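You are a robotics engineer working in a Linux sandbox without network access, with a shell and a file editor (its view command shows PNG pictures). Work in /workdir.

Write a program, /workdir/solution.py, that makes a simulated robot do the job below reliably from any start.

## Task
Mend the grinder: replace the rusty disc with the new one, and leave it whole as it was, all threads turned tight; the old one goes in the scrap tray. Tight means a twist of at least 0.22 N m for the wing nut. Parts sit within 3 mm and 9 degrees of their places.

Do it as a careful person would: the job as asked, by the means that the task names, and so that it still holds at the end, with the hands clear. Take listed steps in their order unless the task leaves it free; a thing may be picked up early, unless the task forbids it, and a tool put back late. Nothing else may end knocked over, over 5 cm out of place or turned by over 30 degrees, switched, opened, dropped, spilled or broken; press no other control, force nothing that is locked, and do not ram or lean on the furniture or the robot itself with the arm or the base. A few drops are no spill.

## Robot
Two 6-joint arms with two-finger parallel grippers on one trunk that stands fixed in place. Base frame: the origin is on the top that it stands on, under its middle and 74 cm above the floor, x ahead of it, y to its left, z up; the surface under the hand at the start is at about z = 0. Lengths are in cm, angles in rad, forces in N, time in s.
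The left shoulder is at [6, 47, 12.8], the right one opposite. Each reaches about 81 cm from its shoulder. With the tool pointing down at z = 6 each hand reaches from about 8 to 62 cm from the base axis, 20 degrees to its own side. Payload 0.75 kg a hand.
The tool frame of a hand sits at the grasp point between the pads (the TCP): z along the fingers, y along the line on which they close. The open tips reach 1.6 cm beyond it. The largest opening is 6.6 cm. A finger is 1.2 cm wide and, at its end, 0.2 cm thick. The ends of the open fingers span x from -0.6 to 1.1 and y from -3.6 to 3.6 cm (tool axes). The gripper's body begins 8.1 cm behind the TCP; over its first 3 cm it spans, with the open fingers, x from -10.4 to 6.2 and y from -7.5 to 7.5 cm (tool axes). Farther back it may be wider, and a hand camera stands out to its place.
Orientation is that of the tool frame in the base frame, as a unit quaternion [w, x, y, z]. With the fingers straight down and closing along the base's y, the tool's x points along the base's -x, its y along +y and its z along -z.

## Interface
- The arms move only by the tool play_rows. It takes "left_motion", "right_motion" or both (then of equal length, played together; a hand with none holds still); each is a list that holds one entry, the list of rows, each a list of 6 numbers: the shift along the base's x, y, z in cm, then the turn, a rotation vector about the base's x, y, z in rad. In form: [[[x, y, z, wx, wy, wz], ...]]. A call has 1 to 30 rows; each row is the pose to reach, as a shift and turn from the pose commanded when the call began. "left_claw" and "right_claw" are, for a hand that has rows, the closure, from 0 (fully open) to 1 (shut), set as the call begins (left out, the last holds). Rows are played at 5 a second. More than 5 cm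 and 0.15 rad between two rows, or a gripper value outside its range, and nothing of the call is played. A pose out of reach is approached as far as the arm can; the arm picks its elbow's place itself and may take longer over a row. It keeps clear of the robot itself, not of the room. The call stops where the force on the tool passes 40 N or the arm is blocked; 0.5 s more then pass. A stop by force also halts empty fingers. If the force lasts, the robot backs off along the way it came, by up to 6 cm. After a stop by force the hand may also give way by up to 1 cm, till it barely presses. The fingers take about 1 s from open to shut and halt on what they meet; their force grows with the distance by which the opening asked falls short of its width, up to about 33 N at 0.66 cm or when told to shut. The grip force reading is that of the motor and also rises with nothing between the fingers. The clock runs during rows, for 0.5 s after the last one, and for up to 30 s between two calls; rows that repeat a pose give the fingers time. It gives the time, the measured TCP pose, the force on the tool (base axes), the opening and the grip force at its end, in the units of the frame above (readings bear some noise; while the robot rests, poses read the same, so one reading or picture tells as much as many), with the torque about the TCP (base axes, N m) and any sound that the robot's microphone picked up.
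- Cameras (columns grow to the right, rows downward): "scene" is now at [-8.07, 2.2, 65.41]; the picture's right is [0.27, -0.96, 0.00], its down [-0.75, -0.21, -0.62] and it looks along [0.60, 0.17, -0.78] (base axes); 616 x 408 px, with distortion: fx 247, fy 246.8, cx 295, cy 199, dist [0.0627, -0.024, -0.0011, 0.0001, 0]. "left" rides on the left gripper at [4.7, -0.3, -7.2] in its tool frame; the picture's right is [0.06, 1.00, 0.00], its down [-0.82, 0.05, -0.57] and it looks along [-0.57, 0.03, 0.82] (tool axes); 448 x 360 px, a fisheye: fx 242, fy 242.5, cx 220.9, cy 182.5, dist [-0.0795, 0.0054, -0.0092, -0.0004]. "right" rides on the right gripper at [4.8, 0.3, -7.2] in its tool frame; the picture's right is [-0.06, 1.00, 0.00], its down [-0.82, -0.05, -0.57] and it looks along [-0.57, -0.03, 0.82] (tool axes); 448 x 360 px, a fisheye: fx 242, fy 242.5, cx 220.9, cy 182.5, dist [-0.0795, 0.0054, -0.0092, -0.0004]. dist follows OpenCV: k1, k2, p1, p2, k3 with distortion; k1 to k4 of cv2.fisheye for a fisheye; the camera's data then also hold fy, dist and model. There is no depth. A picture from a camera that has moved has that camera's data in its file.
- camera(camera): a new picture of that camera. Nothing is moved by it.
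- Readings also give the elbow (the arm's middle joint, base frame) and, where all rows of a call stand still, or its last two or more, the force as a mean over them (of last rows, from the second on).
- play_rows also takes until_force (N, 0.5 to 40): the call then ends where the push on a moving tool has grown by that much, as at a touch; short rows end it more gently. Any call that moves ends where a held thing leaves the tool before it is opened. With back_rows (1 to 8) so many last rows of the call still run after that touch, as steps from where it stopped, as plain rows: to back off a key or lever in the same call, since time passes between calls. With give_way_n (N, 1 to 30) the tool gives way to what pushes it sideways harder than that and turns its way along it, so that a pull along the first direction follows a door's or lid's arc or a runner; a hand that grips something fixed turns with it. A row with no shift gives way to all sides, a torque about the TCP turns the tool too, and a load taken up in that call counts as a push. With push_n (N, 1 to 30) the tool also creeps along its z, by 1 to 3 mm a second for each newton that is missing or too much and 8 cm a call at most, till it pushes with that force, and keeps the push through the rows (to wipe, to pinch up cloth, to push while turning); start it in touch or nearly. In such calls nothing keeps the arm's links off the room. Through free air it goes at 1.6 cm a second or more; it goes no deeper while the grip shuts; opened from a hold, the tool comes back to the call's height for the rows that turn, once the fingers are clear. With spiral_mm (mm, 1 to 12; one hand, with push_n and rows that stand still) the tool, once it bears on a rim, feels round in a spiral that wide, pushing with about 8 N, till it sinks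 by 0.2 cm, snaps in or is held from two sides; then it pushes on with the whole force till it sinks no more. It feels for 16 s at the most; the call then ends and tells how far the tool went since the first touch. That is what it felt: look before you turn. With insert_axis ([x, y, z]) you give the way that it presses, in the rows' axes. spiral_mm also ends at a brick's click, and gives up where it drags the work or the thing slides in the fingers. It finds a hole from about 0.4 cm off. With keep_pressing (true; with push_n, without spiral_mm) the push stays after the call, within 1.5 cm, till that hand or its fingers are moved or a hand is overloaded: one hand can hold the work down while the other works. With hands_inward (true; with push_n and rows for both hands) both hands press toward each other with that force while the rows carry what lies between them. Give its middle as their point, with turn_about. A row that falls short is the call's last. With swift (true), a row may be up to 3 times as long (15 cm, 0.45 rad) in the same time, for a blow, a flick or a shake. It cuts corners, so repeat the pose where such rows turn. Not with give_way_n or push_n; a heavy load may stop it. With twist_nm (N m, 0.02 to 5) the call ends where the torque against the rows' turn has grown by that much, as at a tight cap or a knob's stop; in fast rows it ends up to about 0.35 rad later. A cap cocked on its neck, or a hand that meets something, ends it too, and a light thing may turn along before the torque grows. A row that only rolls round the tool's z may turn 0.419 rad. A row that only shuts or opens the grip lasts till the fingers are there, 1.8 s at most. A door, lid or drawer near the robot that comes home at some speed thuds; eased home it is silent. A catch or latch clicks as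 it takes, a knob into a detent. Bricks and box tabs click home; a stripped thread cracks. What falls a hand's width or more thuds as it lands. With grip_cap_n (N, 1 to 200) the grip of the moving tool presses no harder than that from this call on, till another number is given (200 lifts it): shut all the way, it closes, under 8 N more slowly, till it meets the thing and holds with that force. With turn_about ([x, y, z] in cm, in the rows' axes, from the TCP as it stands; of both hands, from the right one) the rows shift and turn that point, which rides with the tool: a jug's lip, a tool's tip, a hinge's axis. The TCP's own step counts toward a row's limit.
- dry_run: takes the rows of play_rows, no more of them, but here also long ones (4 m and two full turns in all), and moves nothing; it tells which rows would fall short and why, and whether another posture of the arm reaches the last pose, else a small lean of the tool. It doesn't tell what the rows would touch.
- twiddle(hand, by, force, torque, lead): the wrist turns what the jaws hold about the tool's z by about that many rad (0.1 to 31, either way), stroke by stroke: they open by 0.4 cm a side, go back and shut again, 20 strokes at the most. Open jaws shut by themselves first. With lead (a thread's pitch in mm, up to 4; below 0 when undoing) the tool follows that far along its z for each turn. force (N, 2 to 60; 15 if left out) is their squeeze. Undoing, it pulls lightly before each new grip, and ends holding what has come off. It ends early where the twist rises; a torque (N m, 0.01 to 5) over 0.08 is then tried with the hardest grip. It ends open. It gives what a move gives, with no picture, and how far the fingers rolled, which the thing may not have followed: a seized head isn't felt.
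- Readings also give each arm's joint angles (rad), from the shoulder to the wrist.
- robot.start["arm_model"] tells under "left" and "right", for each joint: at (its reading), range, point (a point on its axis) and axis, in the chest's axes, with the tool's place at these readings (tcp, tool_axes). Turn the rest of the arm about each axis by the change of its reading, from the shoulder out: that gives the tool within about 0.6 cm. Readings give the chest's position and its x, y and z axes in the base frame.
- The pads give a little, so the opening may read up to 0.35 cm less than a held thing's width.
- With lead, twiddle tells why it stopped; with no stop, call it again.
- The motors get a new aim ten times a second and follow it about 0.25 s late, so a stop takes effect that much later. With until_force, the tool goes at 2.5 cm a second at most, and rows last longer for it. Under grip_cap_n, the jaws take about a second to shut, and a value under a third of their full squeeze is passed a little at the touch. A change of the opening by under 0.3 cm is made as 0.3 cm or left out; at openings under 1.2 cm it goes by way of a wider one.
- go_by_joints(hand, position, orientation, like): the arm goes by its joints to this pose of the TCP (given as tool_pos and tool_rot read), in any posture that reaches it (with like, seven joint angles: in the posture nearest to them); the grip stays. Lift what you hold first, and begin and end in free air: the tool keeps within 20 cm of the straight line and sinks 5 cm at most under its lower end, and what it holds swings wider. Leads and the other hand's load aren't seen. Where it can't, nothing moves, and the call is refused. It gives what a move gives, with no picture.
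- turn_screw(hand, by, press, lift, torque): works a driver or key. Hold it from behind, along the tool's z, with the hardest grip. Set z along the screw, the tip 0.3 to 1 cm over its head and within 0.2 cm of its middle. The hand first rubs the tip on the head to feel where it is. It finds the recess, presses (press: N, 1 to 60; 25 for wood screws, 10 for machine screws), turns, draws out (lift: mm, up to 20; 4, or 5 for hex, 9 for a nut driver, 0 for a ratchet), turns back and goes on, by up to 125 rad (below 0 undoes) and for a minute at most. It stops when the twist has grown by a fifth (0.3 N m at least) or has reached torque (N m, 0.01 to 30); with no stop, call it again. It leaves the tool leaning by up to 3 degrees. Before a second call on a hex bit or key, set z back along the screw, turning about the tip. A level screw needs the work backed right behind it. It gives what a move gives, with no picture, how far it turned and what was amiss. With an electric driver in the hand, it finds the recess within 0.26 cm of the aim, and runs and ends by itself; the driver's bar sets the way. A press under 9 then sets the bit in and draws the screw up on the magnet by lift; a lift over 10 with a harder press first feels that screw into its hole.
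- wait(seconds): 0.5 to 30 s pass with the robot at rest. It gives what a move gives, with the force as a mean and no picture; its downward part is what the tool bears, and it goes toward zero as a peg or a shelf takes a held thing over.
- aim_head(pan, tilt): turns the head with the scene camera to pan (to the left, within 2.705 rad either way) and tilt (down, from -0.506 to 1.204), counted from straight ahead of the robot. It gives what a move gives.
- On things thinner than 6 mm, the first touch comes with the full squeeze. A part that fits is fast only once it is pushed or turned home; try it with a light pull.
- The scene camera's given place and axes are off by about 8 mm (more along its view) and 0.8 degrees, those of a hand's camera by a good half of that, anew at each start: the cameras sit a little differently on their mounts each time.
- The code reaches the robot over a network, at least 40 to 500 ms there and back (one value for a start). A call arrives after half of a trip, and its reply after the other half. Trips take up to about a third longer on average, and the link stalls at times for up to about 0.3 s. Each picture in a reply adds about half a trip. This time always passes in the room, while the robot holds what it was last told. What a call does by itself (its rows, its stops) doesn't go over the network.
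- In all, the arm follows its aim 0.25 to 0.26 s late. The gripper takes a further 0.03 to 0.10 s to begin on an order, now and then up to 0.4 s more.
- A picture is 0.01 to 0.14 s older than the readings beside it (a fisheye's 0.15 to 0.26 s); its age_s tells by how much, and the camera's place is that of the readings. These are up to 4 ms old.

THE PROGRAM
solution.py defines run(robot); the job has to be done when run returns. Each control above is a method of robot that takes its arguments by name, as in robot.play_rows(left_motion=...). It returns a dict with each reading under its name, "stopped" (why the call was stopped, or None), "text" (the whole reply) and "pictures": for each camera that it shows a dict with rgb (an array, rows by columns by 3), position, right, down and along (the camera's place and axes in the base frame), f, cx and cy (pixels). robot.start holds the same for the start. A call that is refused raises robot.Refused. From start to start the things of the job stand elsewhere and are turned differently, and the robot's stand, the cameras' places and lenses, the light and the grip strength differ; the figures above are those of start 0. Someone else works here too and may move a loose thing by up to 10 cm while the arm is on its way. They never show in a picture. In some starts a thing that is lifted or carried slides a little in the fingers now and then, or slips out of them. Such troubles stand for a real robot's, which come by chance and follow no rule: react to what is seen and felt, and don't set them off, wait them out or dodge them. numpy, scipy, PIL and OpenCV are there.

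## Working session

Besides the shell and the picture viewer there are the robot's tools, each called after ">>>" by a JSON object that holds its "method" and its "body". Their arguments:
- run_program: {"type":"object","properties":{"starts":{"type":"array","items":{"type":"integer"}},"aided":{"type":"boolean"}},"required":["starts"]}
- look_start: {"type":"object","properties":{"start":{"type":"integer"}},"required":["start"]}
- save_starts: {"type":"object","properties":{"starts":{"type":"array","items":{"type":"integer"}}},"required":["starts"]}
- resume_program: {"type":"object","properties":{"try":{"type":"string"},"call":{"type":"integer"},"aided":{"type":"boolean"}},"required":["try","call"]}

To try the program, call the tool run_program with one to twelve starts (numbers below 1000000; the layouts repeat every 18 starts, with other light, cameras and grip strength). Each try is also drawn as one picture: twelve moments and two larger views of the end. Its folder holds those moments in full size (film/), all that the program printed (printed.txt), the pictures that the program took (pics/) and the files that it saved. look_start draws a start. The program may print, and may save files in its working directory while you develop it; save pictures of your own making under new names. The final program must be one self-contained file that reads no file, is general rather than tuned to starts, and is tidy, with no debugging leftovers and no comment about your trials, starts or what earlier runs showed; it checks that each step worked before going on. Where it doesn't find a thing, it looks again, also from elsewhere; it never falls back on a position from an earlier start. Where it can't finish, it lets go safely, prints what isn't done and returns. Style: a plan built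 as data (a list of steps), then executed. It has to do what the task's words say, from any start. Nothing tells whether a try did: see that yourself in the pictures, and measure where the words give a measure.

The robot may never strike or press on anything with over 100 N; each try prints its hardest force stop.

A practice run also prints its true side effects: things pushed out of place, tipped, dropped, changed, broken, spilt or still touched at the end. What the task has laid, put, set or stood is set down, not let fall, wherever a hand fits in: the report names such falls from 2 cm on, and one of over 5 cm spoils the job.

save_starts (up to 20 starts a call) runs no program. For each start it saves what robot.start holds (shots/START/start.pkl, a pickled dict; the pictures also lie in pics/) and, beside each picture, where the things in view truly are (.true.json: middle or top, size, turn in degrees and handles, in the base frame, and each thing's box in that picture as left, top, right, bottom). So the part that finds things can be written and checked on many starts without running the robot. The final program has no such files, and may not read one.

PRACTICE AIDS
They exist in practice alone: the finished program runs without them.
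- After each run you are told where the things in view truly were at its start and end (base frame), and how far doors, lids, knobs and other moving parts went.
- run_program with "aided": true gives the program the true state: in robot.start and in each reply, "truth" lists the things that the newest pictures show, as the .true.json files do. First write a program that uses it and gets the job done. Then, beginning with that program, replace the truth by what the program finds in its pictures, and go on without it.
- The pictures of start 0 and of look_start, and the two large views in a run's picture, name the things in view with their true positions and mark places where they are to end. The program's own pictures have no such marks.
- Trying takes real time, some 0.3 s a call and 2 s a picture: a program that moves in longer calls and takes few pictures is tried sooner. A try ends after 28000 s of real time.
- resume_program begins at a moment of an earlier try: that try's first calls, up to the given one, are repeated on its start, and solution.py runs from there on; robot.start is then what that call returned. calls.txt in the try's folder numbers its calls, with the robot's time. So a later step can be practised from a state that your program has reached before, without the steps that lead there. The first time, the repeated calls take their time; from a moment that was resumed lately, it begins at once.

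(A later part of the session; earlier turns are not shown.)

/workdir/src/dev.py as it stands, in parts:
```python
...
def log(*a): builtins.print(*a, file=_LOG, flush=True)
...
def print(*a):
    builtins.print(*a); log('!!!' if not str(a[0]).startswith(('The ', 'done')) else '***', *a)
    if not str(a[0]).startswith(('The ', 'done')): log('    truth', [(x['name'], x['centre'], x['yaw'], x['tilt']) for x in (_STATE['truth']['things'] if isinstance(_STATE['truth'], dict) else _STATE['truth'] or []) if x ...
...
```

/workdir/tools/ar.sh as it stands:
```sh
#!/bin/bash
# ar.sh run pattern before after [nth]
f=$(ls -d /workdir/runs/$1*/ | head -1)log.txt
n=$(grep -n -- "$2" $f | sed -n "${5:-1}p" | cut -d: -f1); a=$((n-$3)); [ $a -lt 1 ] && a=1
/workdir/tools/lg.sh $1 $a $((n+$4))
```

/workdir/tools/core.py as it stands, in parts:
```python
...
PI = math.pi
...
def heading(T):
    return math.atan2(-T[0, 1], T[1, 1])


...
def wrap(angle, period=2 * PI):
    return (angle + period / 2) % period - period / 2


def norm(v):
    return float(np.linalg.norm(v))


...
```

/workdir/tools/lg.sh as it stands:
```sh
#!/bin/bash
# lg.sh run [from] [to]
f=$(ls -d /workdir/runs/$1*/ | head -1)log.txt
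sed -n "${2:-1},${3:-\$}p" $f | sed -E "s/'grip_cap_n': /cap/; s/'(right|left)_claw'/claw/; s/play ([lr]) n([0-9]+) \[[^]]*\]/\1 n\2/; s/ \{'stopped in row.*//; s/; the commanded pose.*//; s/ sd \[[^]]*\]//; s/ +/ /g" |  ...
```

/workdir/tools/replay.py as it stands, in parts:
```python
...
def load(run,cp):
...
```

```bash
cd /workdir && for r in runs/029_*; do echo == $r; grep -A1 '!!!' $r/log.txt | cut -c1-200; done; W=200 tools/ar.sh 029_start30 '!!! fit brass' 22 75 1
```

```text
== runs/029_start21
!!! lay_aside brass collar: the right arm was stopped: stopped in row 7 (right hand): the held thing left the tool; the commanded pose is now the measured one
    truth [('brass collar', [12.9, -15.1, 0.5], -161.0, 0)]
== runs/029_start24
== runs/029_start25
!!! lay_aside right nut: the right arm was stopped: stopped in row 10 (right hand): the held thing left the tool; the commanded pose is now the measured one
    truth [('wing nut', [22.8, 7.2, 17.3], -90.0, 0), ('wing nut', [13.3, -15.1, 1.0], -23.0, 0)]
--
!!! lay_aside brass collar: the brass collar did not come up
    truth [('brass collar', [22.9, 0.9, 14.7], -90.0, 0)]
--
!!! scrap rusty disc: the left arm was stopped: stopped in row 7 (left hand): the held thing left the tool; the commanded pose is now the measured one
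    truth [('rusty disc', [22.8, 1.0, 13.2], -90.0, 0)]
== runs/029_start26
== runs/029_start27
== runs/029_start28
== runs/029_start29
== runs/029_start30
!!! scrap rusty disc: the rusty disc did not come up
    truth [('rusty disc', [22.8, 1.0, 13.2], -90.0, 0)]
--
!!! scrap rusty disc: the left arm was stopped: stopped in row 4 (left hand): the held thing left the tool; the commanded pose is now the measured one
    truth [('rusty disc', [22.8, 1.0, 13.2], -90.0, 0)]
--
!!! fit brass collar: the right arm was stopped: stopped in row 7 (right hand): the held thing left the tool; the commanded pose is now the measured one
    truth [('brass collar', [33.5, -12.7, 1.3], 169.0, 90)]
--
!!! fit brass collar: the right arm was stopped: stopped in row 7 (right hand): the force on the tool passed its limit at 46 N (the readings are from after the stop); the commanded pose is now the mea
    truth [('brass collar', [33.5, -12.7, 1.3], 169.0, 90)]
--
!!! fit brass collar: the hand cannot get at the brass collar
    truth [('brass collar', [33.5, -12.7, 1.3], 169.0, 90)]
--
!!! fit brass collar: the hand cannot get at the brass collar
    truth [('brass collar', [33.5, -12.7, 1.3], 169.0, 90)]
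--
!!! fit brass collar: the hand cannot get at the brass collar
    truth [('brass collar', [33.5, -12.7, 1.3], 169.0, 90)]
--
!!! fit brass collar: the right arm was stopped: stopped in row 6 (right hand): the force on the tool passed its limit at 40 N (the readings are from after the stop); the commanded pose is now the mea
    truth [('brass collar', [33.5, -12.7, 1.3], 169.0, 90)]
--
!!! fit brass collar: the right arm was stopped: stopped in row 6 (right hand): the force on the tool passed its limit at 40 N (the readings are from after the stop); the commanded pose is now the mea
    truth [('brass collar', [33.5, -12.7, 1.3], 169.0, 90)]
--
!!! fit brass collar: the hand cannot get at the brass collar
    truth [('brass collar', [33.5, -12.7, 1.3], 169.0, 90)]
!!! FAILED fit brass collar
    truth []
== runs/029_start31
== runs/029_start32
== runs/029_start33
== runs/029_start34
!!! lay_aside right nut: the right arm was stopped: stopped in row 13 (right hand): the held thing left the tool; the commanded pose is now the measured one
    truth [('wing nut', [22.8, 7.2, 17.3], -90.0, 0), ('wing nut', [28.3, -16.3, 1.0], -23.0, 0)]
--
!!! screw_on left nut: the jaws slipped off the left nut
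    truth [('wing nut', [22.9, 7.2, 17.3], -126.0, 0), ('wing nut', [24.1, -17.0, 1.0], -1.0, 0)]
#315 t614 r n19 -> [33.83 -13.34 22.87] lean 0.1 hd -0 F [-1.00 -1.10 -1.80] Tz 0.04 op 4.54 gf 0.1 
#316 t616 r n11 -> [34.12 -13.39 8.05] lean 0.3 hd -0 F [-1.40 -2.60 -0.80] Tz -0.02 op 4.54 gf 0.0 
> make_out brass collar 
#317 camera right
 best COLLAR score 0.85 n 184 strain 0.1 step [0.07 0.02 -0.12 -0.13 0.13 1.03] [33.99 -13.30 -0.12] lean 0.2 hd -88
 fit COLLAR score 0.86 n 184 strain 0.1 step [-0.00 0.00 -0.12 -0.16 0.32 0.54] [33.99 -13.30 -0.12] lean 0.4 hd -88
#318 t618 r n1 {cap200, claw: 0.33} -> [34.13 -13.38 8.07] lean 0.2 hd -0 F [-1.99 -2.38 -1.17] Tz 0.01 op 4.54 gf 0.0 
> travel 
#319 t620 r n7 -> [34.41 -13.43 4.68] lean 0.1 hd -0 F [-1.30 -1.00 -0.80] Tz -0.02 op 4.54 gf 0.1 
#320 camera right
 fit COLLAR score 0.80 n 229 strain 0.2 step [-0.04 -0.00 0.00 0.03 -0.20 0.14] [33.99 -13.26 -0.11] lean 0.1 hd -88
#321 t622 r n7 -> [34.35 -13.34 3.18] lean 0.0 hd 0 F [0.10 -0.70 -0.40] Tz -0.02 op 4.54 gf 0.0 
#322 camera right
 fit COLLAR score 0.77 n 257 strain 0.8 step [0.02 0.02 0.05 0.50 0.19 -2.03] [34.01 -13.30 -0.07] lean 0.5 hd -90
#323 t624 r n7 -> [34.28 -13.24 1.76] lean 0.1 hd -0 F [1.30 1.80 0.00] Tz -0.02 op 4.54 gf 0.1 
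> take brass collar 
#324 t625 r n1 {cap30, claw: 1.0} -> [34.31 -13.25 1.77] lean 0.3 hd 0 F [0.03 0.06 -0.16] Tz -0.01 op 2.59 gf 29.1 
#325 t628 r n10 {'until_force': 18} -> [34.39 -13.15 3.85] lean 0.4 hd 0 F [0.70 0.00 -1.30] Tz -0.02 op 2.59 gf 29.3 
< take None [([34.1, -13.2, 2.6], -180.0, 0)] [([20.0, 1.0, 8.6], -90.0, 0)]
> bring_over brass collar 
> travel 
#326 t630 r n13 -> [34.58 -13.04 17.25] lean 0.8 hd 0 F [-0.20 -0.30 -1.80] Tz -0.02 op 0.0 gf 23.2 stopped in row 7 (right hand): the held thing left the tool
!!! fit brass collar: the right arm was stopped: stopped in row 7 (right hand): the held thing left the tool
 truth [('brass collar', [33.5, -12.7, 1.3], 169.0, 90)]
> recover 
#327 t631 r n1 {cap30, claw: 1.0} -> [34.56 -13.02 17.27] lean 0.9 hd 0 F [-0.62 -0.91 -0.73] Tz 0.0 op 0.0 gf 22.5 
#328 t632 r n1 {cap200, claw: 0.24} -> [34.57 -12.99 17.27] lean 1.0 hd 0 F [-0.21 -0.14 -0.11] Tz -0.03 op 5.02 gf 0.1 
#329 t635 r n11 -> [34.62 -12.96 22.17] lean 2.1 hd 0 F [-0.10 -0.70 -0.80] Tz 0.02 op 5.02 gf 0.0 
> pick_up brass collar
> find brass collar 
> travel 
#330 t638 r n11 -> [33.99 -13.21 8.62] lean 0.6 hd -0 F [-0.80 -1.70 -1.50] Tz 0.0 op 5.02 gf 0.0 
> make_out brass collar 
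#331 camera right
 best COLLAR score 0.29 n 177 strain 1.2 step [-0.36 -0.46 -0.19 -0.01 0.02 -1.79] [33.81 -12.66 -0.19] lean 0.0 hd -90
 best COLLAR score 0.24 n 175 strain 2.2 step [0.11 -0.05 -0.56 -0.44 0.24 -1.01] [33.72 -12.49 -0.56] lean 0.5 hd 80
 best COLLAR score 0.42 n 137 strain 21.6 step [-0.62 -0.24 -3.38 -34.06 10.73 -1.35] [34.02 -12.39 -3.38] lean 35.9 hd -86
 fit COLLAR score 0.43 n 103 strain 5.8 step [0.19 3.76 -2.54 -6.87 11.45 0.88] [35.70 -11.95 -7.58] lean 46.6 hd -82
#332 t640 r n1 {cap200, claw: 0.33} -> [33.99 -13.23 8.67] lean 0.6 hd -0 F [-1.44 -1.73 -1.27] Tz -0.02 op 4.42 gf 0.1 
> travel 
#333 t643 r n16 -> [39.06 -13.55 8.63] lean 47.6 hd -5 F [-0.60 0.00 -0.80] Tz -0.01 op 4.42 gf 0.0 
#334 t645 r n10 -> [39.11 -13.53 2.00] lean 49.5 hd -8 F [1.50 -0.90 4.70] Tz -0.05 op 4.42 gf 0.0 stopped in row 7 (right hand): the force on the tool passed its limit at 46 N (the readings are from 
!!! fit brass collar: the right arm was stopped: stopped in row 7 (right hand): the force on the tool passed its limit at 46 N (the readings are from after the stop)
 truth [('brass collar', [33.5, -12.7, 1.3], 169.0, 90)]
> recover 
#335 t646 r n1 {cap200, claw: 0.24} -> [39.09 -13.33 2.14] lean 49.5 hd -7 F [1.30 1.42 3.46] Tz -0.03 op 4.93 gf 0.1 
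#336 t649 r n11 -> [39.42 -13.10 6.86] lean 48.3 hd -6 F [5.70 3.20 0.20] Tz 0.05 op 4.99 gf 0.1 
> pick_up brass collar
> find brass collar 
> travel 
#337 t653 r n16 -> [35.28 -11.83 7.34] lean 0.1 hd 1 F [0.40 -1.10 -0.50] Tz 0.01 op 4.99 gf 0.0 
#338 t655 r n8 -> [35.23 -12.08 1.55] lean 0.4 hd 0 F [-0.30 -1.10 -0.50] Tz -0.04 op 4.99 gf 0.0 
> make_out brass collar 
#339 camera right
 best COLLAR score 0.34 n 141 strain 9.1 step [1.40 0.49 0.66 0.45 -0.32 -1.51] [35.84 -13.50 -6.85] lean 47.3 hd -87
 best COLLAR score 0.23 n 291 strain 4.4 step [-0.04 -1.12 -0.38 0.08 0.13 -0.76] [34.78 -12.99 -0.38] lean 0.2 hd 76
 best COLLAR score 0.54 n 128 strain 8.6 step [2.00 1.99 1.08 -8.82 -13.06 0.92] [37.10 -14.09 -7.77] lean 52.4 hd -79
 fit COLLAR score 0.69 n 95 strain 0.7 step [-0.07 -0.25 -0.28 -14.34 5.45 4.38] [36.73 -14.02 -7.73] lean 67.8 hd -61
!!! fit brass collar: the hand cannot get at the brass collar
 truth [('brass collar', [33.5, -12.7, 1.3], 169.0, 90)]
> recover 
#340 t657 r n1 {cap200, claw: 0.24} -> [35.25 -12.08 1.56] lean 0.4 hd 0 F [0.22 0.01 -0.06] Tz -0.03 op 4.99 gf 0.0 
#341 t660 r n11 -> [35.29 -12.05 5.68] lean 0.7 hd 1 F [2.00 3.50 0.40] Tz -0.01 op 4.99 gf 0.1 
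> pick_up brass collar
> find brass collar 
> travel 
#342 t661 r n5 -> [35.33 -12.06 7.04] lean 0.7 hd 0 F [1.70 0.80 0.00] Tz 0.0 op 4.99 gf 0.0 
#343 t663 r n6 -> [36.69 -14.07 6.94] lean 0.1 hd -0 F [-0.30 0.90 -0.50] Tz -0.01 op 4.99 gf 0.0 
#344 t665 r n8 -> [36.68 -13.84 1.52] lean 0.1 hd -0 F [-8.00 -8.70 20.40] Tz -0.09 op 5.15 gf 4.4 
> make_out brass collar 
#345 camera right
 best COLLAR score 0.58 n 132 strain 47.8 step [-2.24 -0.41 -1.47 -5.02 0.82 1.27] [35.43 -11.69 -7.49] lean 72.8 hd -58
 fit COLLAR score 0.37 n 176 strain 0.8 step [-0.27 -0.55 0.37 0.97 0.20 -0.19] [34.82 -11.76 -7.41] lean 1.0 hd -58
 best COLLAR score 0.25 n 295 strain 3.3 step [0.09 -0.07 -0.59 -1.18 -0.00 1.10] [33.62 -12.36 -0.59] lean 1.2 hd 83
 best COLLAR score 0.66 n 133 strain 6.3 step [-2.26 -0.57 -1.45 -6.87 1.88 -0.55] [35.38 -11.70 -7.34] lean 74.8 hd -59
 fit COLLAR score 0.70 n 139 strain 0.2 step [-0.01 -0.81 0.00 -0.20 -0.13 -1.14] [35.15 -11.83 -6.57] lean 75.0 hd -61
!!! fit brass collar: the hand cannot get at the brass collar
 truth [('brass collar', [33.5, -12.7, 1.3], 169.0, 90)]
> recover 
#346 t667 r n1 {cap200, claw: 0.24} -> [36.69 -13.84 1.51] lean 0.1 hd -0 F [-7.76 -8.52 19.58] Tz -0.1 op 5.15 gf 4.6 
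#347 t670 r n12 -> [36.71 -13.73 5.67] lean 0.3 hd -0 F [0.30 1.50 0.30] Tz -0.01 op 4.99 gf 0.1 
> pick_up brass collar
> find brass collar 
> travel 
#348 t673 r n12 -> [36.80 -13.58 23.05] lean 0.3 hd -0 F [1.00 1.30 0.30] Tz 0.01 op 4.99 gf 0.1 
#349 t674 r n6 -> [35.02 -11.73 22.91] lean 0.2 hd 0 F [1.20 1.50 0.80] Tz 0.05 op 4.99 gf 0.0 
#350 t678 r n14 -> [35.14 -12.00 1.55] lean 0.1 hd -0 F [-1.40 -1.90 0.20] Tz -0.03 op 4.99 gf 0.0 
> make_out brass collar 
#351 camera right
 best COLLAR score 0.40 n 104 strain 18.4 step [1.68 -0.71 1.20 0.39 -0.24 -2.19] [35.93 -13.77 -6.00] lean 74.5 hd -64
 best COLLAR score 0.22 n 317 strain 1.3 step [-0.05 -0.02 0.30 0.50 -0.77 2.61] [33.72 -12.80 0.30] lean 0.9 hd 79
 best COLLAR score 0.68 n 94 strain 7.8 step [2.40 1.03 1.59 7.90 -0.03 2.03] [36.73 -14.23 -7.68] lean 67.3 hd -66
 fit COLLAR score 0.63 n 68 strain 0.0 step [0.06 0.15 -0.02 -0.80 -0.86 -0.67] [36.77 -14.26 -7.84] lean 67.8 hd -66
!!! fit brass collar: the hand cannot get at the brass collar
 truth [('brass collar', [33.5, -12.7, 1.3], 169.0, 90)]
> recover 
#352 t679 r n1 {cap200, claw: 0.24} -> [35.15 -11.99 1.56] lean 0.0 hd -0 F [-1.00 -1.42 0.76] Tz -0.02 op 4.99 gf 0.1 
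#353 t682 r n11 -> [35.22 -11.97 5.42] lean 0.1 hd 0 F [2.40 2.00 0.90] Tz -0.02 op 4.99 gf 0.1 
```

```bash
cd /workdir && W=210 tools/ar.sh 029_start30 '!!! scrap' 8 3 1; echo ...; W=210 tools/ar.sh 029_start30 '!!! scrap' 14 3 2; echo; W=210 tools/ar.sh 029_start25 '!!! lay_aside brass' 6 2 1; echo;  W=210 tools/ar.sh 029_start25 '!!! scrap' 12 2 1; echo; W=210 tools/ar.sh 027_start11 '!!! scrap' 12 2 1
```

```text
#234 camera left
 fit joined score 0.59 n 1235 strain 0.6 step [0.02 -0.04 0.00 -0.10 0.01 -0.08] [23.06 1.16 0.01] lean 0.1 hd -0
#235 t470 l n7 -> [23.11 0.84 15.34] lean 0.4 hd -90 F [-1.40 1.90 -0.20] Tz -0.01 op 4.45 gf 0.1 
#236 t471 l n5 -> [23.13 0.90 14.70] lean 0.4 hd -90 F [-0.70 0.90 -1.20] Tz 0.03 op 4.45 gf 0.1 
#237 t473 l n5 -> [23.07 0.87 14.96] lean 0.4 hd -90 F [1.70 -1.30 1.10] Tz -0.04 op 4.45 gf 0.0 
> take rusty disc 
#238 t474 l n1 {cap30, claw: 1.0} -> [23.06 0.87 14.96] lean 0.4 hd -90 F [0.70 -1.04 0.12] Tz -0.02 op 2.72 gf 29.3 
#239 t476 l n15 {'until_force': 18} -> [23.05 0.75 16.29] lean 0.4 hd -90 F [0.40 1.40 1.40] Tz 0.03 op 0.99 gf 28.7 stopped in row 5 (left hand): the held thing left the tool
!!! scrap rusty disc: the rusty disc did not come up
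 truth [('rusty disc', [22.8, 1.0, 13.2], -90.0, 0)]
> recover 
#240 t477 l n1 {cap30, claw: 1.0} -> [23.05 0.75 16.29] lean 0.4 hd -90 F [1.08 -3.29 3.01] Tz 0.01 op 0.99 gf 28.7 
...
#233 t467 l n6 -> [23.18 0.92 16.01] lean 0.1 hd -90 F [-1.50 3.40 -2.00] Tz 0.02 op 4.45 gf 0.1 
#234 camera left
 fit joined score 0.59 n 1235 strain 0.6 step [0.02 -0.04 0.00 -0.10 0.01 -0.08] [23.06 1.16 0.01] lean 0.1 hd -0
#235 t470 l n7 -> [23.11 0.84 15.34] lean 0.4 hd -90 F [-1.40 1.90 -0.20] Tz -0.01 op 4.45 gf 0.1 
#236 t471 l n5 -> [23.13 0.90 14.70] lean 0.4 hd -90 F [-0.70 0.90 -1.20] Tz 0.03 op 4.45 gf 0.1 
#237 t473 l n5 -> [23.07 0.87 14.96] lean 0.4 hd -90 F [1.70 -1.30 1.10] Tz -0.04 op 4.45 gf 0.0 
> take rusty disc 
#238 t474 l n1 {cap30, claw: 1.0} -> [23.06 0.87 14.96] lean 0.4 hd -90 F [0.70 -1.04 0.12] Tz -0.02 op 2.72 gf 29.3 
#239 t476 l n15 {'until_force': 18} -> [23.05 0.75 16.29] lean 0.4 hd -90 F [0.40 1.40 1.40] Tz 0.03 op 0.99 gf 28.7 stopped in row 5 (left hand): the held thing left the tool
!!! scrap rusty disc: the rusty disc did not come up
 truth [('rusty disc', [22.8, 1.0, 13.2], -90.0, 0)]
> recover 
#240 t477 l n1 {cap30, claw: 1.0} -> [23.05 0.75 16.29] lean 0.4 hd -90 F [1.08 -3.29 3.01] Tz 0.01 op 0.99 gf 28.7 
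#241 t478 l n11 -> [23.10 0.60 18.10] lean 1.0 hd -90 F [-1.50 4.20 -1.90] Tz 0.01 op 0.0 gf 19.8 stopped in row 4 (left hand): the held thing left the tool
!!! scrap rusty disc: the left arm was stopped: stopped in row 4 (left hand): the held thing left the tool
 truth [('rusty disc', [22.8, 1.0, 13.2], -90.0, 0)]
> recover 
#242 t479 l n1 {cap30, claw: 1.0} -> [23.10 0.59 18.11] lean 1.0 hd -90 F [-1.35 4.27 -1.74] Tz 0.0 op 0.0 gf 20.1 

 fit joined score 0.55 n 1153 strain 0.6 step [0.02 0.01 -0.00 -0.01 0.06 0.08] [22.51 1.21 -0.05] lean 0.0 hd 1
#264 t536 r n7 -> [22.46 1.34 15.93] lean 0.5 hd 91 F [-1.20 -4.30 -1.70] Tz -0.06 op 4.38 gf 0.0 
#265 t538 r n5 -> [22.50 1.46 16.13] lean 0.2 hd 91 F [-0.60 -2.30 -1.20] Tz -0.01 op 4.38 gf 0.0 
> take brass collar 
#266 t539 r n1 {cap30, claw: 1.0} -> [22.51 1.50 16.14] lean 0.1 hd 91 F [0.34 2.36 0.48] Tz -0.01 op 2.57 gf 32.7 
#267 t541 r n10 {'until_force': 18} -> [22.49 1.42 18.30] lean 0.2 hd 91 F [-1.90 -7.50 -3.60] Tz -0.01 op 0.0 gf 23.4 stopped in row 7 (right hand): the held thing left the tool
!!! lay_aside brass collar: the brass collar did not come up
 truth [('brass collar', [22.9, 0.9, 14.7], -90.0, 0)]
> recover 

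 fit joined score 0.55 n 1315 strain 0.3 step [0.02 -0.00 0.03 -0.01 0.01 -0.02] [22.47 1.23 -0.03] lean 0.0 hd 1
#303 t608 l n7 -> [22.58 0.98 14.84] lean 0.3 hd -89 F [-0.50 0.30 -0.80] Tz 0.04 op 4.45 gf 0.1 
#304 t610 l n5 -> [22.45 0.89 14.86] lean 0.3 hd -89 F [0.90 -0.60 0.30] Tz 0.03 op 4.45 gf 0.0 
> take rusty disc 
#305 t611 l n1 {cap30, claw: 1.0} -> [22.45 0.88 14.87] lean 0.3 hd -89 F [-0.04 -0.42 0.56] Tz 0.01 op 2.72 gf 33.2 
#306 t615 l n15 {'until_force': 18} -> [22.45 0.90 18.67] lean 0.1 hd -89 F [-0.30 -0.70 -1.80] Tz 0.01 op 2.72 gf 32.8 
< take None [([22.8, 1.0, 17.0], -90.0, 0)] [([20.0, 1.0, 8.6], -90.0, 0)]
> find scrap tray 
#307 camera scene
 fit joined score 0.55 n 480 strain 2.3 step [0.48 0.40 0.79 0.21 -0.41 -0.81] [22.94 1.63 0.73] lean 0.5 hd 0
> travel 
#308 t618 l n7 -> [22.47 0.85 23.12] lean 0.2 hd -89 F [1.40 -3.20 2.80] Tz 0.02 op 0.0 gf 25.8 stopped in row 7 (left hand): the held thing left the tool
!!! scrap rusty disc: the left arm was stopped: stopped in row 7 (left hand): the held thing left the tool
 truth [('rusty disc', [22.8, 1.0, 13.2], -90.0, 0)]
> recover 

#235 t489 l n7 -> [22.81 0.96 14.67] lean 0.1 hd -90 F [-1.30 2.40 -2.00] Tz -0.02 op 4.45 gf 0.0 
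#236 t491 l n5 -> [22.87 0.64 14.87] lean 0.1 hd -90 F [0.50 -0.10 0.70] Tz 0.0 op 4.45 gf 0.0 
#237 t492 l n5 -> [22.78 0.78 14.90] lean 0.3 hd -90 F [-0.80 2.00 -1.20] Tz -0.02 op 4.45 gf 0.0 
> take rusty disc 
#238 t494 l n1 {cap30, claw: 1.0} -> [22.80 0.77 14.91] lean 0.3 hd -90 F [-0.25 -0.03 -0.04] Tz -0.01 op 2.72 gf 33.1 
#239 t498 l n15 {'until_force': 18} -> [22.76 0.88 18.86] lean 0.5 hd -90 F [-0.90 5.80 -4.50] Tz -0.04 op 2.72 gf 33.0 
< take None [([22.7, 1.1, 17.2], -90.0, 0)] [([20.0, 1.0, 8.6], -90.0, 0)]
> find scrap tray 
#240 camera scene
 fit joined score 0.56 n 478 strain 5.2 step [0.55 1.59 1.21 0.32 -0.45 0.92] [23.35 2.64 1.21] lean 0.6 hd 1
> travel 
#241 t500 l n7 -> [22.74 0.95 23.00] lean 0.3 hd -91 F [-1.60 0.90 -0.90] Tz 0.0 op 0.0 gf 23.4 stopped in row 5 (left hand): the held thing left the tool
!!! scrap rusty disc: the left arm was stopped: stopped in row 5 (left hand): the held thing left the tool
 truth [('rusty disc', [22.8, 1.0, 13.2], -90.0, 0)]
> recover 
```

```bash
cd /workdir && W=210 tools/ar.sh 029_start34 '!!! screw_on' 30 45 1
```

```text
< regrip None [([22.8, 7.2, 17.4], -71.0, 0), ([24.1, -17.0, 1.0], -1.0, 0)] [([20.0, 1.0, 8.6], -90.0, 0)]
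#468 t1054 l n1 {cap30, claw: 1.0} -> [22.78 7.40 18.46] lean 0.4 hd -51 F [1.07 -2.45 0.22] Tz 0.03 op 1.21 gf 32.9 
#469 t1057 l n11 {'twist_nm': 0.15} -> [22.85 7.32 18.42] lean 0.4 hd 129 F [1.00 -2.00 0.10] Tz -0.01 op 1.21 gf 33.3 
> regrip left nut 
#470 t1059 l n1 {cap200, claw: 0.24} -> [22.83 7.37 18.44] lean 0.2 hd 129 F [-0.14 0.58 -1.38] Tz -0.01 op 4.99 gf 0.0 
#471 t1061 l n5 -> [22.71 7.43 18.78] lean 0.2 hd 129 F [0.70 -1.20 0.40] Tz -0.04 op 4.99 gf 0.0 
#472 t1064 l n11 {'twist_nm': 0.25} -> [22.76 7.44 18.80] lean 0.1 hd -51 F [-0.70 1.00 -0.60] Tz 0.02 op 4.99 gf 0.0 
#473 t1066 l n5 -> [22.77 7.37 18.40] lean 0.2 hd -51 F [1.00 -1.90 0.20] Tz -0.01 op 4.99 gf 0.0 
< regrip None [([22.8, 7.2, 17.4], 108.0, 0), ([24.1, -17.0, 1.0], -1.0, 0)] [([20.0, 1.0, 8.6], -90.0, 0)]
#474 t1067 l n1 {cap30, claw: 1.0} -> [22.77 7.37 18.40] lean 0.2 hd -51 F [0.79 -2.52 0.54] Tz 0.02 op 1.21 gf 33.5 
#475 t1070 l n11 {'twist_nm': 0.15} -> [22.84 7.31 18.36] lean 0.2 hd 130 F [0.10 -1.10 -2.10] Tz 0.03 op 1.21 gf 33.5 
> regrip left nut 
#476 t1072 l n1 {cap200, claw: 0.24} -> [22.83 7.39 18.39] lean 0.2 hd 129 F [-0.44 1.38 -2.70] Tz -0.01 op 4.99 gf 0.0 
#477 t1074 l n5 -> [22.76 7.37 18.86] lean 0.1 hd 129 F [-0.10 0.60 -0.90] Tz 0.01 op 4.99 gf 0.1 
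#478 t1077 l n11 {'twist_nm': 0.25} -> [22.79 7.39 18.85] lean 0.1 hd -51 F [1.80 -3.20 2.20] Tz -0.01 op 4.99 gf 0.0 
#479 t1079 l n6 -> [22.79 7.36 18.38] lean 0.2 hd -52 F [-1.00 -0.30 -0.50] Tz 0.01 op 4.99 gf 0.1 
< regrip None [([22.8, 7.2, 17.3], -72.0, 0), ([24.1, -17.0, 1.0], -1.0, 0)] [([20.0, 1.0, 8.6], -90.0, 0)]
#480 t1081 l n1 {cap30, claw: 1.0} -> [22.81 7.35 18.38] lean 0.2 hd -52 F [-0.09 0.10 -0.21] Tz 0.03 op 1.21 gf 33.1 
#481 t1083 l n11 {'twist_nm': 0.15} -> [22.85 7.50 18.37] lean 0.2 hd -101 F [-0.40 -0.30 0.90] Tz -0.19 op 1.21 gf 32.5 stopped in row 5 (left hand): the torque grew by the amount asked
> tighten left nut
#482 t1084 l n1 -> [22.84 7.50 18.37] lean 0.2 hd -102 F [-0.70 2.70 0.30] Tz 0.12 op 1.21 gf 32.7 
#483 t1085 l n1 -> [22.85 7.51 18.37] lean 0.1 hd -104 F [-1.30 1.20 -1.10] Tz 0.18 op 1.21 gf 32.5 
#484 t1086 l n1 -> [22.86 7.52 18.36] lean 0.1 hd -107 F [-0.40 2.90 0.20] Tz 0.2 op 1.21 gf 32.7 
#485 t1087 l n1 -> [22.88 7.53 18.36] lean 0.2 hd -110 F [0.40 -1.10 3.90] Tz 0.2 op 1.21 gf 32.6 
#486 t1088 l n1 -> [22.89 7.55 18.36] lean 0.3 hd -113 F [0.10 -1.70 3.90] Tz 0.22 op 1.23 gf 32.6 
#487 t1089 l n1 -> [22.90 7.59 18.38] lean 0.1 hd -116 F [1.00 1.20 0.90] Tz 0.19 op 1.23 gf 33.4 
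#488 t1090 l n1 -> [22.93 7.62 18.37] lean 0.2 hd -119 F [0.40 0.90 0.70] Tz 0.16 op 1.25 gf 33.0 
#489 t1092 l n1 -> [22.96 7.62 18.35] lean 0.4 hd -122 F [-1.00 5.60 0.50] Tz 0.03 op 1.23 gf 32.8 
#490 t1093 l n1 -> [23.27 7.94 18.39] lean 0.7 hd -125 F [-0.90 8.20 3.30] Tz -0.06 op 0.84 gf 32.1 
#491 t1094 l n1 -> [23.42 8.09 18.38] lean 0.8 hd -126 F [-0.10 7.00 4.40] Tz 0.31 op 0.31 gf 33.6 
!!! screw_on left nut: the jaws slipped off the left nut
 truth [('wing nut', [22.9, 7.2, 17.3], -126.0, 0), ('wing nut', [24.1, -17.0, 1.0], -1.0, 0)]
> recover 
#492 t1096 l n1 {cap200, claw: 0.24} -> [22.80 7.54 18.37] lean 0.5 hd -129 F [-0.67 2.87 0.07] Tz -0.02 op 4.95 gf 0.0 
#493 t1099 l n11 -> [22.83 7.42 23.06] lean 1.6 hd -127 F [1.10 -3.40 1.10] Tz -0.01 op 4.95 gf 0.0 
> screw_on left nut
> reach_for left nut 
#494 t1100 l n1 {cap200, claw: 0.24} -> [22.82 7.42 23.06] lean 1.6 hd -127 F [1.16 -2.96 1.35] Tz -0.03 op 4.95 gf 0.1 
> travel 
#495 t1103 l n14 -> [22.69 7.42 22.77] lean 0.7 hd -55 F [-1.70 2.30 -0.90] Tz 0.05 op 4.95 gf 0.0 
#496 t1110 l n30 -> [22.73 7.43 21.68] lean 1.3 hd 91 F [0.50 -0.70 -0.90] Tz 0.03 op 4.95 gf 0.1 
#497 camera left
 fit joined score 0.60 n 717 strain 0.2 step [0.03 -0.02 -0.01 -0.02 -0.06 -0.43] [22.84 1.17 0.08] lean 0.1 hd -0
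 best NUT score 0.67 n 284 strain 1.9 step [0.06 -0.04 0.11 0.38 0.54 143.50] [22.88 7.32 16.51] lean 0.4 hd 144
#498 t1115 l n12 -> [22.76 7.49 19.91] lean 0.2 hd 54 F [-2.00 4.10 -2.70] Tz -0.01 op 4.95 gf 0.1 
#499 t1117 l n5 -> [22.84 7.46 19.50] lean 0.1 hd 54 F [-2.10 2.80 -2.20] Tz -0.02 op 4.95 gf 0.0 
#500 camera left
 fit joined score 0.56 n 926 strain 0.7 step [0.02 0.06 -0.04 0.08 -0.05 -0.10] [22.84 1.24 0.05] lean 0.2 hd -0
#501 t1120 l n7 -> [22.89 7.44 18.37] lean 0.3 hd 54 F [-0.80 0.90 -0.80] Tz 0.02 op 4.95 gf 0.1 
#502 t1122 l n1 {cap30, claw: 1.0} -> [22.93 7.41 18.39] lean 0.5 hd 54 F [-0.41 0.74 -0.54] Tz 0.0 op 1.28 gf 33.3 
#503 t1123 l n17 {'twist_nm': 0.15} -> [23.15 7.49 18.42] lean 0.5 hd 28 F [0.60 1.00 2.30] Tz -0.1 op 1.21 gf 33.4 stopped in row 3 (left hand): the torque grew by the amount asked
> tighten left nut
#504 t1124 l n1 -> [23.16 7.50 18.42] lean 0.6 hd 27 F [0.60 -3.30 1.10] Tz 0.23 op 1.21 gf 32.5 
#505 t1126 l n1 -> [23.18 7.50 18.42] lean 0.6 hd 25 F [1.40 -3.10 2.60] Tz 0.23 op 1.21 gf 33.3 
#506 t1127 l n1 -> [23.16 7.48 18.41] lean 0.6 hd 22 F [0.80 -1.40 -0.10] Tz 0.29 op 1.23 gf 33.0 
#507 t1128 l n1 -> [23.15 7.46 18.41] lean 0.6 hd 20 F [-0.20 -0.90 -0.20] Tz 0.37 op 1.25 gf 33.2 
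#508 t1129 l n1 -> [23.15 7.45 18.41] lean 0.6 hd 18 F [-0.10 -1.50 -0.20] Tz 0.48 op 1.25 gf 32.9 
< tighten 0.37 [([22.9, 7.2, 17.3], -131.0, 0), ([24.1, -17.0, 1.0], -1.0, 0)] [([20.0, 1.0, 8.6], -90.0, 0)]
#509 t1130 l n1 {cap200, claw: 0.24} -> [23.00 7.44 18.41] lean 0.7 hd 14 F [-0.13 0.27 -0.39] Tz -0.02 op 4.95 gf 0.1 
#510 t1133 l n8 -> [22.91 7.36 22.53] lean 1.7 hd 15 F [-0.90 1.80 -1.50] Tz 0.0 op 4.95 gf 0.1 
#511 camera left
 fit joined score 0.59 n 1020 strain 1.1 step [0.03 0.05 -0.04 0.01 -0.00 0.17] [22.86 1.23 0.06] lean 0.1 hd -0
 best NUT score 0.69 n 266 strain 3.4 step [-0.03 0.03 0.12 0.21 -2.88 173.19] [22.85 7.35 16.51] lean 1.8 hd -42
> sits_right left nut 
 fit NUT score 0.70 n 266 strain 1.5 step [0.02 -0.07 0.19 -2.96 -0.63 -0.00] [22.81 7.31 16.59] lean 3.0 hd -42
< sits_right True [([22.9, 7.2, 17.3], -131.0, 0), ([24.1, -17.0, 1.0], -1.0, 0)] [([20.0, 1.0, 8.6], -90.0, 0)]
*** The left nut is tight at 0.37 N m.
< screw_on None [([22.9, 7.2, 17.3], -131.0, 0), ([24.1, -17.0, 1.0], -1.0, 0)] [([20.0, 1.0, 8.6], -90.0, 0)]
=== checkpoint after step 11 call 511
>>> screw_on right nut
> screw_on right nut
> start_thread right nut
> pick_up right nut
> find right nut 
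> travel 
#512 t1139 l n17 -> [20.96 35.99 26.58] lean 0.7 hd 0 F [-0.30 -0.50 -1.10] Tz 0.0 op 4.95 gf 0.0 
```

```bash
cd /workdir && cat > tools/tq.py <<'E'
import sys,pickle,glob,re,numpy as np
sys.path.insert(0,'tools')
from core import *
for d in sys.argv[1:]:
    d=glob.glob('runs/'+d+'*')[0]
    ev=[e for e in pickle.load(open(d+'/events.pkl','rb')) if e['kind']=='play']
    byn={e['n']:e for e in ev}
    L=open(d+'/log.txt').read().split('\n')
    for i,l in enumerate(L):
        if l.startswith('> tighten'):
            ns=[int(re.match(r'#(\d+)',L[i-1])[1])]
            j=i+1
            while L[j].startswith('#'): ns.append(int(re.match(r'#(\d+)',L[j])[1])); j+=1
            out=[]
            for n in ns:
                e=byn[n]; t=e['truth']; t=t['things'] if isinstance(t,dict) else t
                nut=min((x for x in t if x['name']=='wing nut'),key=lambda x:norm(np.array(x['centre'])-e['tool'][:3,3]))
                rel=wrap(np.radians(nut['yaw'])-heading(e['tool']),PI)
                out.append('%d/%d/%.2f'%(nut['yaw'],np.degrees(rel),e['torque'][2]))
            print(d[9:],l[10:11],' '.join(out))
E
python3 tools/tq.py 027_start7 027_start11 027_start14 027_start16 029_start21 029_start24 029_start25 029_start26 029_start27 029_start28 029_start29 029_start31 029_start32 029_start33 029_start34
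```

```text
start7   63/16/-0.27 63/17/0.03 63/19/0.09 63/21/0.16 63/23/0.24 63/26/0.32 62/27/0.42 60/28/0.40
start7   -156/18/-0.21 -156/19/0.11 -156/21/0.16 -156/23/0.26 -157/25/0.28 -159/26/0.34 -161/26/0.35
start11   65/14/-0.20 65/16/-0.01 65/18/0.00 65/21/0.11 65/23/0.17 65/25/0.30 65/27/0.36 65/30/0.44
start11   -162/13/-0.24 -162/14/-0.04 -162/17/0.04 -162/19/0.10 -162/21/0.17 -162/23/0.33 -163/24/0.44
start14   62/17/-0.22 62/18/0.05 62/21/0.04 62/23/0.10 62/25/0.20 62/27/0.33 61/29/0.33
start14   -159/15/-0.21 -159/16/0.03 -159/18/0.07 -159/20/0.20 -159/22/0.31 -160/24/0.38 -163/24/0.42
start16   71/20/-0.18 71/21/0.10 71/23/0.19 71/26/0.28 71/28/0.30 70/30/0.34 68/31/0.35
start16   -138/16/-0.20 -138/17/0.05 -138/19/0.11 -138/21/0.25 -139/23/0.35 -141/23/0.39
start21   69/19/-0.23 70/21/0.15 69/23/0.15 69/25/0.26 69/28/0.29 69/31/0.33 67/31/0.38
start21   -133/18/-0.21 -133/19/0.08 -133/21/0.16 -133/23/0.25 -135/24/0.35 -137/24/0.39
start24   57/14/-0.24 57/14/0.04 57/17/0.03 57/20/0.06 57/22/0.22 57/23/0.39 55/24/0.46
start24   45/15/-0.26 45/16/0.00 45/19/0.09 45/21/0.16 45/23/0.26 44/24/0.40 41/24/0.42
start25   61/15/-0.26 62/16/-0.01 62/19/0.08 62/22/0.13 61/23/0.22 61/25/0.36 61/28/0.38
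start25   -158/16/-0.22 -158/17/0.09 -158/19/0.13 -158/21/0.27 -159/22/0.35 -162/22/0.38
start26   71/18/-0.20 71/18/0.07 71/20/0.19 71/22/0.30 69/23/0.35 67/24/0.41
start26   20/13/-0.20 20/14/-0.11 20/17/-0.02 20/19/0.06 20/21/0.16 20/23/0.33 19/24/0.41
start27   67/17/-0.24 67/18/0.01 67/20/0.09 67/22/0.23 67/24/0.35 65/25/0.41
start27   -161/14/-0.21 -161/15/-0.02 -161/17/0.05 -161/20/0.15 -161/22/0.27 -162/23/0.36 -164/24/0.39
start28   75/22/-0.09 75/22/0.15 75/25/0.21 75/27/0.23 74/29/0.29 72/30/0.30 70/30/0.34 68/31/0.36
start28   -160/16/-0.24 -159/18/0.01 -159/20/0.07 -159/23/0.15 -160/24/0.22 -160/26/0.30 -160/29/0.38 -161/30/0.38
start29   66/14/-0.22 66/15/-0.05 66/18/0.05 66/20/0.13 66/22/0.28 66/24/0.42 64/25/0.46
start29   -160/14/-0.23 -160/16/-0.01 -160/18/0.01 -160/21/0.03 -160/23/0.24 -160/24/0.39 -161/26/0.45
start31   70/20/-0.20 70/21/0.09 70/24/0.20 70/26/0.32 68/27/0.28 66/27/0.36 64/28/0.37
start31   -163/12/-0.24 -163/13/-0.03 -163/16/-0.02 -163/18/0.06 -163/20/0.18 -163/22/0.37 -164/23/0.50
start32   66/19/-0.23 66/20/0.08 66/22/0.13 66/25/0.18 66/27/0.26 66/30/0.27 65/31/0.37 62/31/0.37
start32   -152/19/-0.19 -151/21/0.08 -151/23/0.14 -152/24/0.25 -152/27/0.32 -155/27/0.30 -156/28/0.38 -158/29/0.37
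start33   72/22/-0.12 72/23/0.15 72/25/0.21 72/27/0.29 70/28/0.30 69/30/0.35 67/31/0.34
start33   28/19/-0.21 28/20/0.02 28/22/0.12 28/24/0.25 26/24/0.37 24/25/0.36
start34   -123/-21/-0.19 -123/-20/0.12 -123/-18/0.18 -123/-15/0.20 -123/-12/0.20 -124/-11/0.22 -124/-8/0.19 -124/-5/0.16 -124/-2/0.03 -124/1/-0.06 -126/0/0.31
start34   -129/22/-0.10 -129/23/0.23 -129/26/0.23 -129/28/0.29 -129/31/0.37 -131/31/0.48
start34   -151/19/-0.18 -151/19/0.06 -151/21/0.15 -151/24/0.22 -151/26/0.30 -152/28/0.34 -154/28/0.40
```

```bash
cd /workdir && cat > tools/tq2.py <<'E'
import sys,pickle,glob,re,numpy as np
sys.path.insert(0,'tools')
from core import *
for d in sys.argv[1:]:
    d=glob.glob('runs/'+d+'*')[0]
    ev=[e for e in pickle.load(open(d+'/events.pkl','rb')) if e['kind']=='play']
    byn={e['n']:e for e in ev}
    L=open(d+'/log.txt').read().split('\n')
    on=False; out=[]
    for i,l in enumerate(L):
        if l.startswith('>>>'):
            if out: print(d[9:],' '.join(out))
            out=[]; on='screw_on' in l
        m=re.match(r'#(\d+) t',l)
        if on and m and ("'twist_nm': 0.15" in l or "'twist_nm': 0.2}" in l or "'grip_cap_n': 30" in l):
            e=byn[int(m[1])]; t=e['truth']; t=t['things'] if isinstance(t,dict) else t
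            nut=min((x for x in t if x['name']=='wing nut'),key=lambda x:norm(np.array(x['centre'])-e['tool'][:3,3]))
            rel=wrap(np.radians(nut['yaw'])-heading(e['tool']),PI)
            out.append(('%d' if 'twist' in l else '|%d')%np.degrees(rel))
E
python3 tools/tq2.py 027_start7 027_start11 027_start14 027_start16 029_start21 029_start24 029_start25 029_start26 029_start27 029_start28 029_start29 029_start31 029_start32 029_start33 029_start34; W=200 tools/ar.sh 029_start34 '>>> screw_on left' 0 62
```

```text
start7 |-1 1 |1 3 |4 19 |20 20 |21 21 |22 22 |22 22 |23 23 |22 23 |22 22 |23 23 |24 16
start7 |0 3 |3 3 |4 4 |5 6 |6 8 |9 18 |18 20 |21 21 |22 21 |22 22 |20 21 |21 18
start11 |0 0 |1 2 |2 3 |3 4 |5 16 |16 22 |22 22 |23 23 |23 24 |24 24 |24 24 |24 14
start11 |0 2 |2 2 |3 3 |4 4 |5 6 |5 7 |8 21 |21 22 |22 22 |23 24 |23 23 |23 13
start14 |0 2 |2 3 |4 4 |5 6 |7 8 |9 20 |21 21 |22 22 |23 23 |24 23 |24 24 |24 17
start14 |0 2 |2 3 |4 4 |5 5 |6 7 |8 9 |10 21 |22 21 |22 22 |23 23 |24 23 |23 15
start16 |0 16 |18 21 |23 22 |23 22 |23 22 |23 22 |23 24 |23 23 |23 23 |24 23 |24 23 |23 20
start16 |0 21 |22 22 |23 22 |21 21 |22 22 |22 22 |22 23 |22 22 |22 22 |22 22 |23 22 |22 16
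start21 |0 5 |5 20 |21 22 |23 23 |23 23 |23 23 |24 23 |24 24 |24 24 |24 24 |24 24 |24 19
start21 |0 23 |23 23 |23 23 |24 23 |24 24 |23 24 |25 24 |24 24 |24 24 |25 24 |24 24 |22 18
start24 |-1 0 |1 1 |2 3 |3 4 |6 6 |7 20 |21 21 |22 22 |23 22 |23 22 |22 22 |23 14
start24 |0 23 |22 22 |23 22 |22 22 |23 22 |23 22 |22 22 |21 21 |22 22 |22 22 |22 21 |22 15
start25 |-1 2 |3 19 |20 21 |21 21 |22 21 |22 22 |23 22 |23 22 |23 23 |23 23 |23 23 |23 15
start25 |0 1 |1 1 |1 2 |2 3 |3 5 |5 6 |6 11 |11 20 |21 21 |21 21 |22 22 |21 16
start26 |0 3 |4 4 |5 6 |7 20 |21 22 |22 22 |23 22 |23 23 |23 22 |23 23 |24 23 |22 18
start26 |0 1 |2 3 |3 4 |4 6 |6 21 |21 22 |22 22 |23 23 |23 22 |23 23 |24 23 |23 13
start27 |0 4 |4 6 |6 21 |21 21 |23 23 |23 23 |23 22 |23 24 |23 23 |24 24 |24 24 |25 17
start27 |0 0 |0 0 |0 1 |1 2 |2 4 |4 5 |5 5 |6 7 |7 13 |13 21 |21 21 |22 14
start28 |0 4 |5 5 |6 6 |7 17 |18 21 |22 22 |23 22 |23 23 |23 23 |23 22 |23 22 |23 22
start28 |0 4 |5 19 |20 21 |22 22 |23 23 |24 23 |23 24 |25 24 |23 23 |22 23 |23 22 |23 16
start29 |0 1 |1 1 |2 2 |3 3 |4 4 |5 19 |20 22 |23 23 |24 23 |23 23 |23 24 |23 14
start29 |0 12 |13 21 |22 22 |23 23 |24 24 |24 24 |24 23 |25 24 |24 23 |25 24 |24 24 |24 14
start31 |0 3 |4 5 |5 7 |7 21 |21 22 |22 23 |23 23 |23 23 |23 24 |23 23 |23 23 |23 20
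start31 |0 2 |2 4 |5 5 |5 7 |7 20 |21 21 |21 22 |23 22 |23 23 |23 23 |23 23 |22 12
start32 |0 3 |3 4 |5 5 |5 6 |6 7 |8 9 |10 20 |22 22 |23 23 |24 23 |24 24 |24 19
start32 |0 0 |0 1 |2 2 |2 3 |3 4 |4 5 |5 6 |6 7 |8 10 |11 21 |21 22 |23 19
start33 |0 3 |3 3 |3 3 |4 7 |7 22 |22 23 |23 24 |24 24 |24 25 |24 25 |24 25 |24 22
start33 |0 1 |1 1 |2 3 |4 5 |6 22 |23 22 |23 24 |23 22 |23 23 |23 24 |23 22 |23 19
start34 |0 -20 |-20 -21 |-20 -20 |-20 -20 |-20 -20 |-20 -20 |-20 -20 |-20 -20 |-20 -20 |-20 -20 |-20 -20 |-20 -21 |0 22
start34 |0 21 |21 21 |22 23 |23 23 |24 23 |24 23 |23 23 |23 23 |24 23 |24 23 |23 22 |23 19
>>> screw_on left nut
> screw_on left nut
> start_thread left nut
> pick_up left nut
> find left nut 
> travel 
#395 t887 l n6 -> [22.79 0.99 23.08] lean 1.3 hd -90 F [-0.60 2.10 -1.80] Tz 0.01 op 3.96 gf 0.0 
#396 t892 l n23 -> [12.06 17.41 23.07] lean 0.2 hd -0 F [-1.20 -0.60 -0.50] Tz -0.02 op 3.96 gf 0.0 
#397 t896 l n12 -> [12.07 17.42 8.01] lean 0.1 hd -0 F [-0.10 -0.60 0.70] Tz -0.03 op 3.96 gf 0.1 
> make_out left nut 
#398 camera left
 best NUT score 0.76 n 232 strain 1.3 step [-0.14 0.25 0.08 -1.14 0.21 -0.56] [12.30 17.43 0.08] lean 1.2 hd -114
 fit NUT score 0.78 n 233 strain 0.8 step [0.00 -0.03 0.13 -1.77 0.25 -0.01] [12.27 17.43 0.13] lean 1.8 hd -114
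#399 t899 l n1 {cap200, claw: 0.24} -> [12.13 17.44 8.02] lean 0.1 hd -0 F [0.42 -0.49 -0.14] Tz 0.03 op 5.06 gf 0.1 
> travel 
#400 t902 l n10 -> [12.39 17.52 4.94] lean 0.9 hd -23 F [0.50 -0.10 -1.10] Tz -0.01 op 5.06 gf 0.2 
#401 camera left
 fit NUT score 0.80 n 255 strain 0.0 step [-0.01 -0.02 0.01 -0.07 0.05 0.09] [12.29 17.44 0.09] lean 1.0 hd -114
#402 t905 l n7 -> [12.41 17.32 3.27] lean 0.9 hd -23 F [0.40 0.80 -0.20] Tz 0.0 op 5.06 gf 0.1 
#403 camera left
 fit NUT score 0.77 n 296 strain 0.1 step [-0.00 0.01 -0.01 0.31 -0.10 -0.05] [12.31 17.43 0.07] lean 0.6 hd -114
#404 t908 l n7 -> [12.31 17.38 1.93] lean 0.8 hd -23 F [-0.20 0.70 -1.80] Tz 0.06 op 5.06 gf 0.2 
> take left nut 
#405 t910 l n1 {cap30, claw: 1.0} -> [12.36 17.35 1.93] lean 0.7 hd -24 F [0.40 -1.06 -0.42] Tz 0.04 op 1.28 gf 33.3 
#406 t913 l n10 {'until_force': 18} -> [12.26 17.54 3.98] lean 0.6 hd -24 F [0.20 1.90 -1.80] Tz -0.04 op 1.28 gf 32.9 
< take None [([12.3, 17.5, 3.1], 156.0, 0), ([24.1, -17.0, 1.0], -1.0, 0)] [([20.0, 1.0, 8.6], -90.0, 0)]
> bring_over left nut 
> travel 
#407 t916 l n13 -> [12.08 17.51 22.99] lean 0.5 hd -23 F [-0.20 1.10 -1.00] Tz -0.01 op 1.28 gf 33.0 
#408 t922 l n25 -> [22.97 7.28 22.96] lean 0.2 hd 96 F [1.00 -3.70 1.10] Tz 0.04 op 1.25 gf 33.1 
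#409 t924 l n6 -> [22.76 7.44 21.77] lean 0.3 hd 96 F [1.10 -1.50 0.40] Tz 0.0 op 1.25 gf 33.4 
#410 camera left
 fit NUT score 0.59 n 322 strain 7.9 step [0.01 -0.04 0.07 0.34 -0.69 -12.18] [22.77 7.35 19.99] lean 0.8 hd -6
 fit joined score 0.66 n 600 strain 1.6 step [-0.06 0.05 -0.05 0.04 -0.30 -0.10] [22.88 1.20 0.04] lean 0.4 hd 0
#411 t928 l n8 -> [22.71 7.50 19.86] lean 1.0 hd 96 F [0.10 0.20 -2.20] Tz 0.02 op 1.25 gf 33.4 
#412 camera left
 fit NUT score 0.60 n 316 strain 0.7 step [-0.02 0.03 -0.09 -0.41 0.35 -0.44] [22.68 7.45 17.98] lean 0.6 hd -6
 fit joined score 0.64 n 615 strain 0.8 step [0.05 0.00 0.01 -0.04 -0.15 0.00] [22.85 1.17 0.10] lean 0.2 hd 0
#413 t930 l n5 -> [22.90 7.39 19.72] lean 0.3 hd 96 F [1.20 -3.10 2.10] Tz 0.01 op 1.25 gf 32.9 
#414 t932 l n5 -> [22.73 7.51 19.39] lean 0.8 hd 96 F [-0.50 2.70 -1.80] Tz -0.01 op 1.25 gf 33.0 
#415 t934 l n5 -> [22.81 7.35 19.76] lean 0.3 hd 96 F [0.20 -1.20 1.10] Tz -0.02 op 1.25 gf 32.6 
#416 t936 l n5 -> [22.73 7.49 19.51] lean 0.6 hd 96 F [-0.90 1.10 -1.80] Tz 0.01 op 1.25 gf 33.3 
#417 t938 l n5 -> [22.79 7.38 19.58] lean 0.3 hd 96 F [2.40 -4.40 1.90] Tz 0.0 op 1.25 gf 32.9 
#418 t940 l n5 -> [22.70 7.40 19.59] lean 0.5 hd 96 F [0.70 -4.40 1.90] Tz 0.01 op 1.25 gf 33.1 
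#419 t942 l n5 -> [22.84 7.47 19.44] lean 0.4 hd 96 F [1.80 -4.20 2.10] Tz -0.02 op 1.25 gf 33.3 
#420 t944 l n5 -> [22.72 7.40 19.64] lean 0.4 hd 96 F [0.20 -1.40 1.20] Tz 0.0 op 1.25 gf 32.9 
#421 t947 l n11 -> [22.85 7.45 18.94] lean 0.2 hd 96 F [-0.60 2.30 5.20] Tz 0.03 op 1.21 gf 32.9 
#422 camera left
 fit NUT score 0.61 n 315 strain 1.0 step [0.01 -0.02 -0.03 -0.72 -0.26 -3.81] [22.86 7.35 17.04] lean 1.3 hd -10
 fit joined score 0.64 n 635 strain 1.6 step [0.06 0.02 0.00 0.01 -0.18 -0.06] [22.87 1.20 0.10] lean 0.3 hd 0
< bring_over None [([22.8, 7.2, 17.9], -101.0, 0), ([24.1, -17.0, 1.0], -1.0, 0)] [([20.0, 1.0, 8.6], -90.0, 0)]
#423 t949 l n5 -> [22.83 7.44 18.93] lean 0.3 hd 96 F [-1.96 4.54 -0.46] Tz 0.04 op 1.21 gf 33.6 
#424 t954 l n20 {'twist_nm': 0.2} -> [22.78 7.42 18.86] lean 0.4 hd 130 F [1.70 -1.00 1.40] Tz 0.03 op 1.21 gf 33.1 
#425 t956 l n5 -> [22.78 7.42 18.86] lean 0.4 hd 129 F [-0.12 -0.21 -9.61] Tz 0.02 op 1.21 gf 32.8 
#426 t958 l n5 -> [22.78 7.43 18.86] lean 0.5 hd 130 F [1.78 -3.93 4.34] Tz 0.04 op 1.21 gf 33.0 
> regrip left nut 
#427 t960 l n1 {cap200, claw: 0.24} -> [22.78 7.43 18.86] lean 0.5 hd 130 F [0.69 -1.71 0.81] Tz 0.01 op 5.02 gf 0.0 
#428 t963 l n11 {'twist_nm': 0.25} -> [22.83 7.45 18.92] lean 0.4 hd -51 F [-0.50 2.70 -1.50] Tz 0.02 op 5.02 gf 0.1 
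< regrip None [([22.8, 7.2, 17.8], -71.0, 0), ([24.1, -17.0, 1.0], -1.0, 0)] [([20.0, 1.0, 8.6], -90.0, 0)]
< start_thread [([22.8, 7.2, 17.8], -71.0, 0), ([24.1, -17.0, 1.0], -1.0, 0)] [([20.0, 1.0, 8.6], -90.0, 0)]
#429 t964 l n1 {cap30, claw: 1.0} -> [22.78 7.41 18.97] lean 0.4 hd -51 F [-0.93 2.08 -0.37] Tz 0.0 op 1.21 gf 33.4 
#430 t968 l n11 {'twist_nm': 0.15} -> [22.85 7.32 18.91] lean 0.8 hd 130 F [0.80 -3.30 0.10] Tz 0.04 op 1.21 gf 33.4 
> regrip left nut 
```

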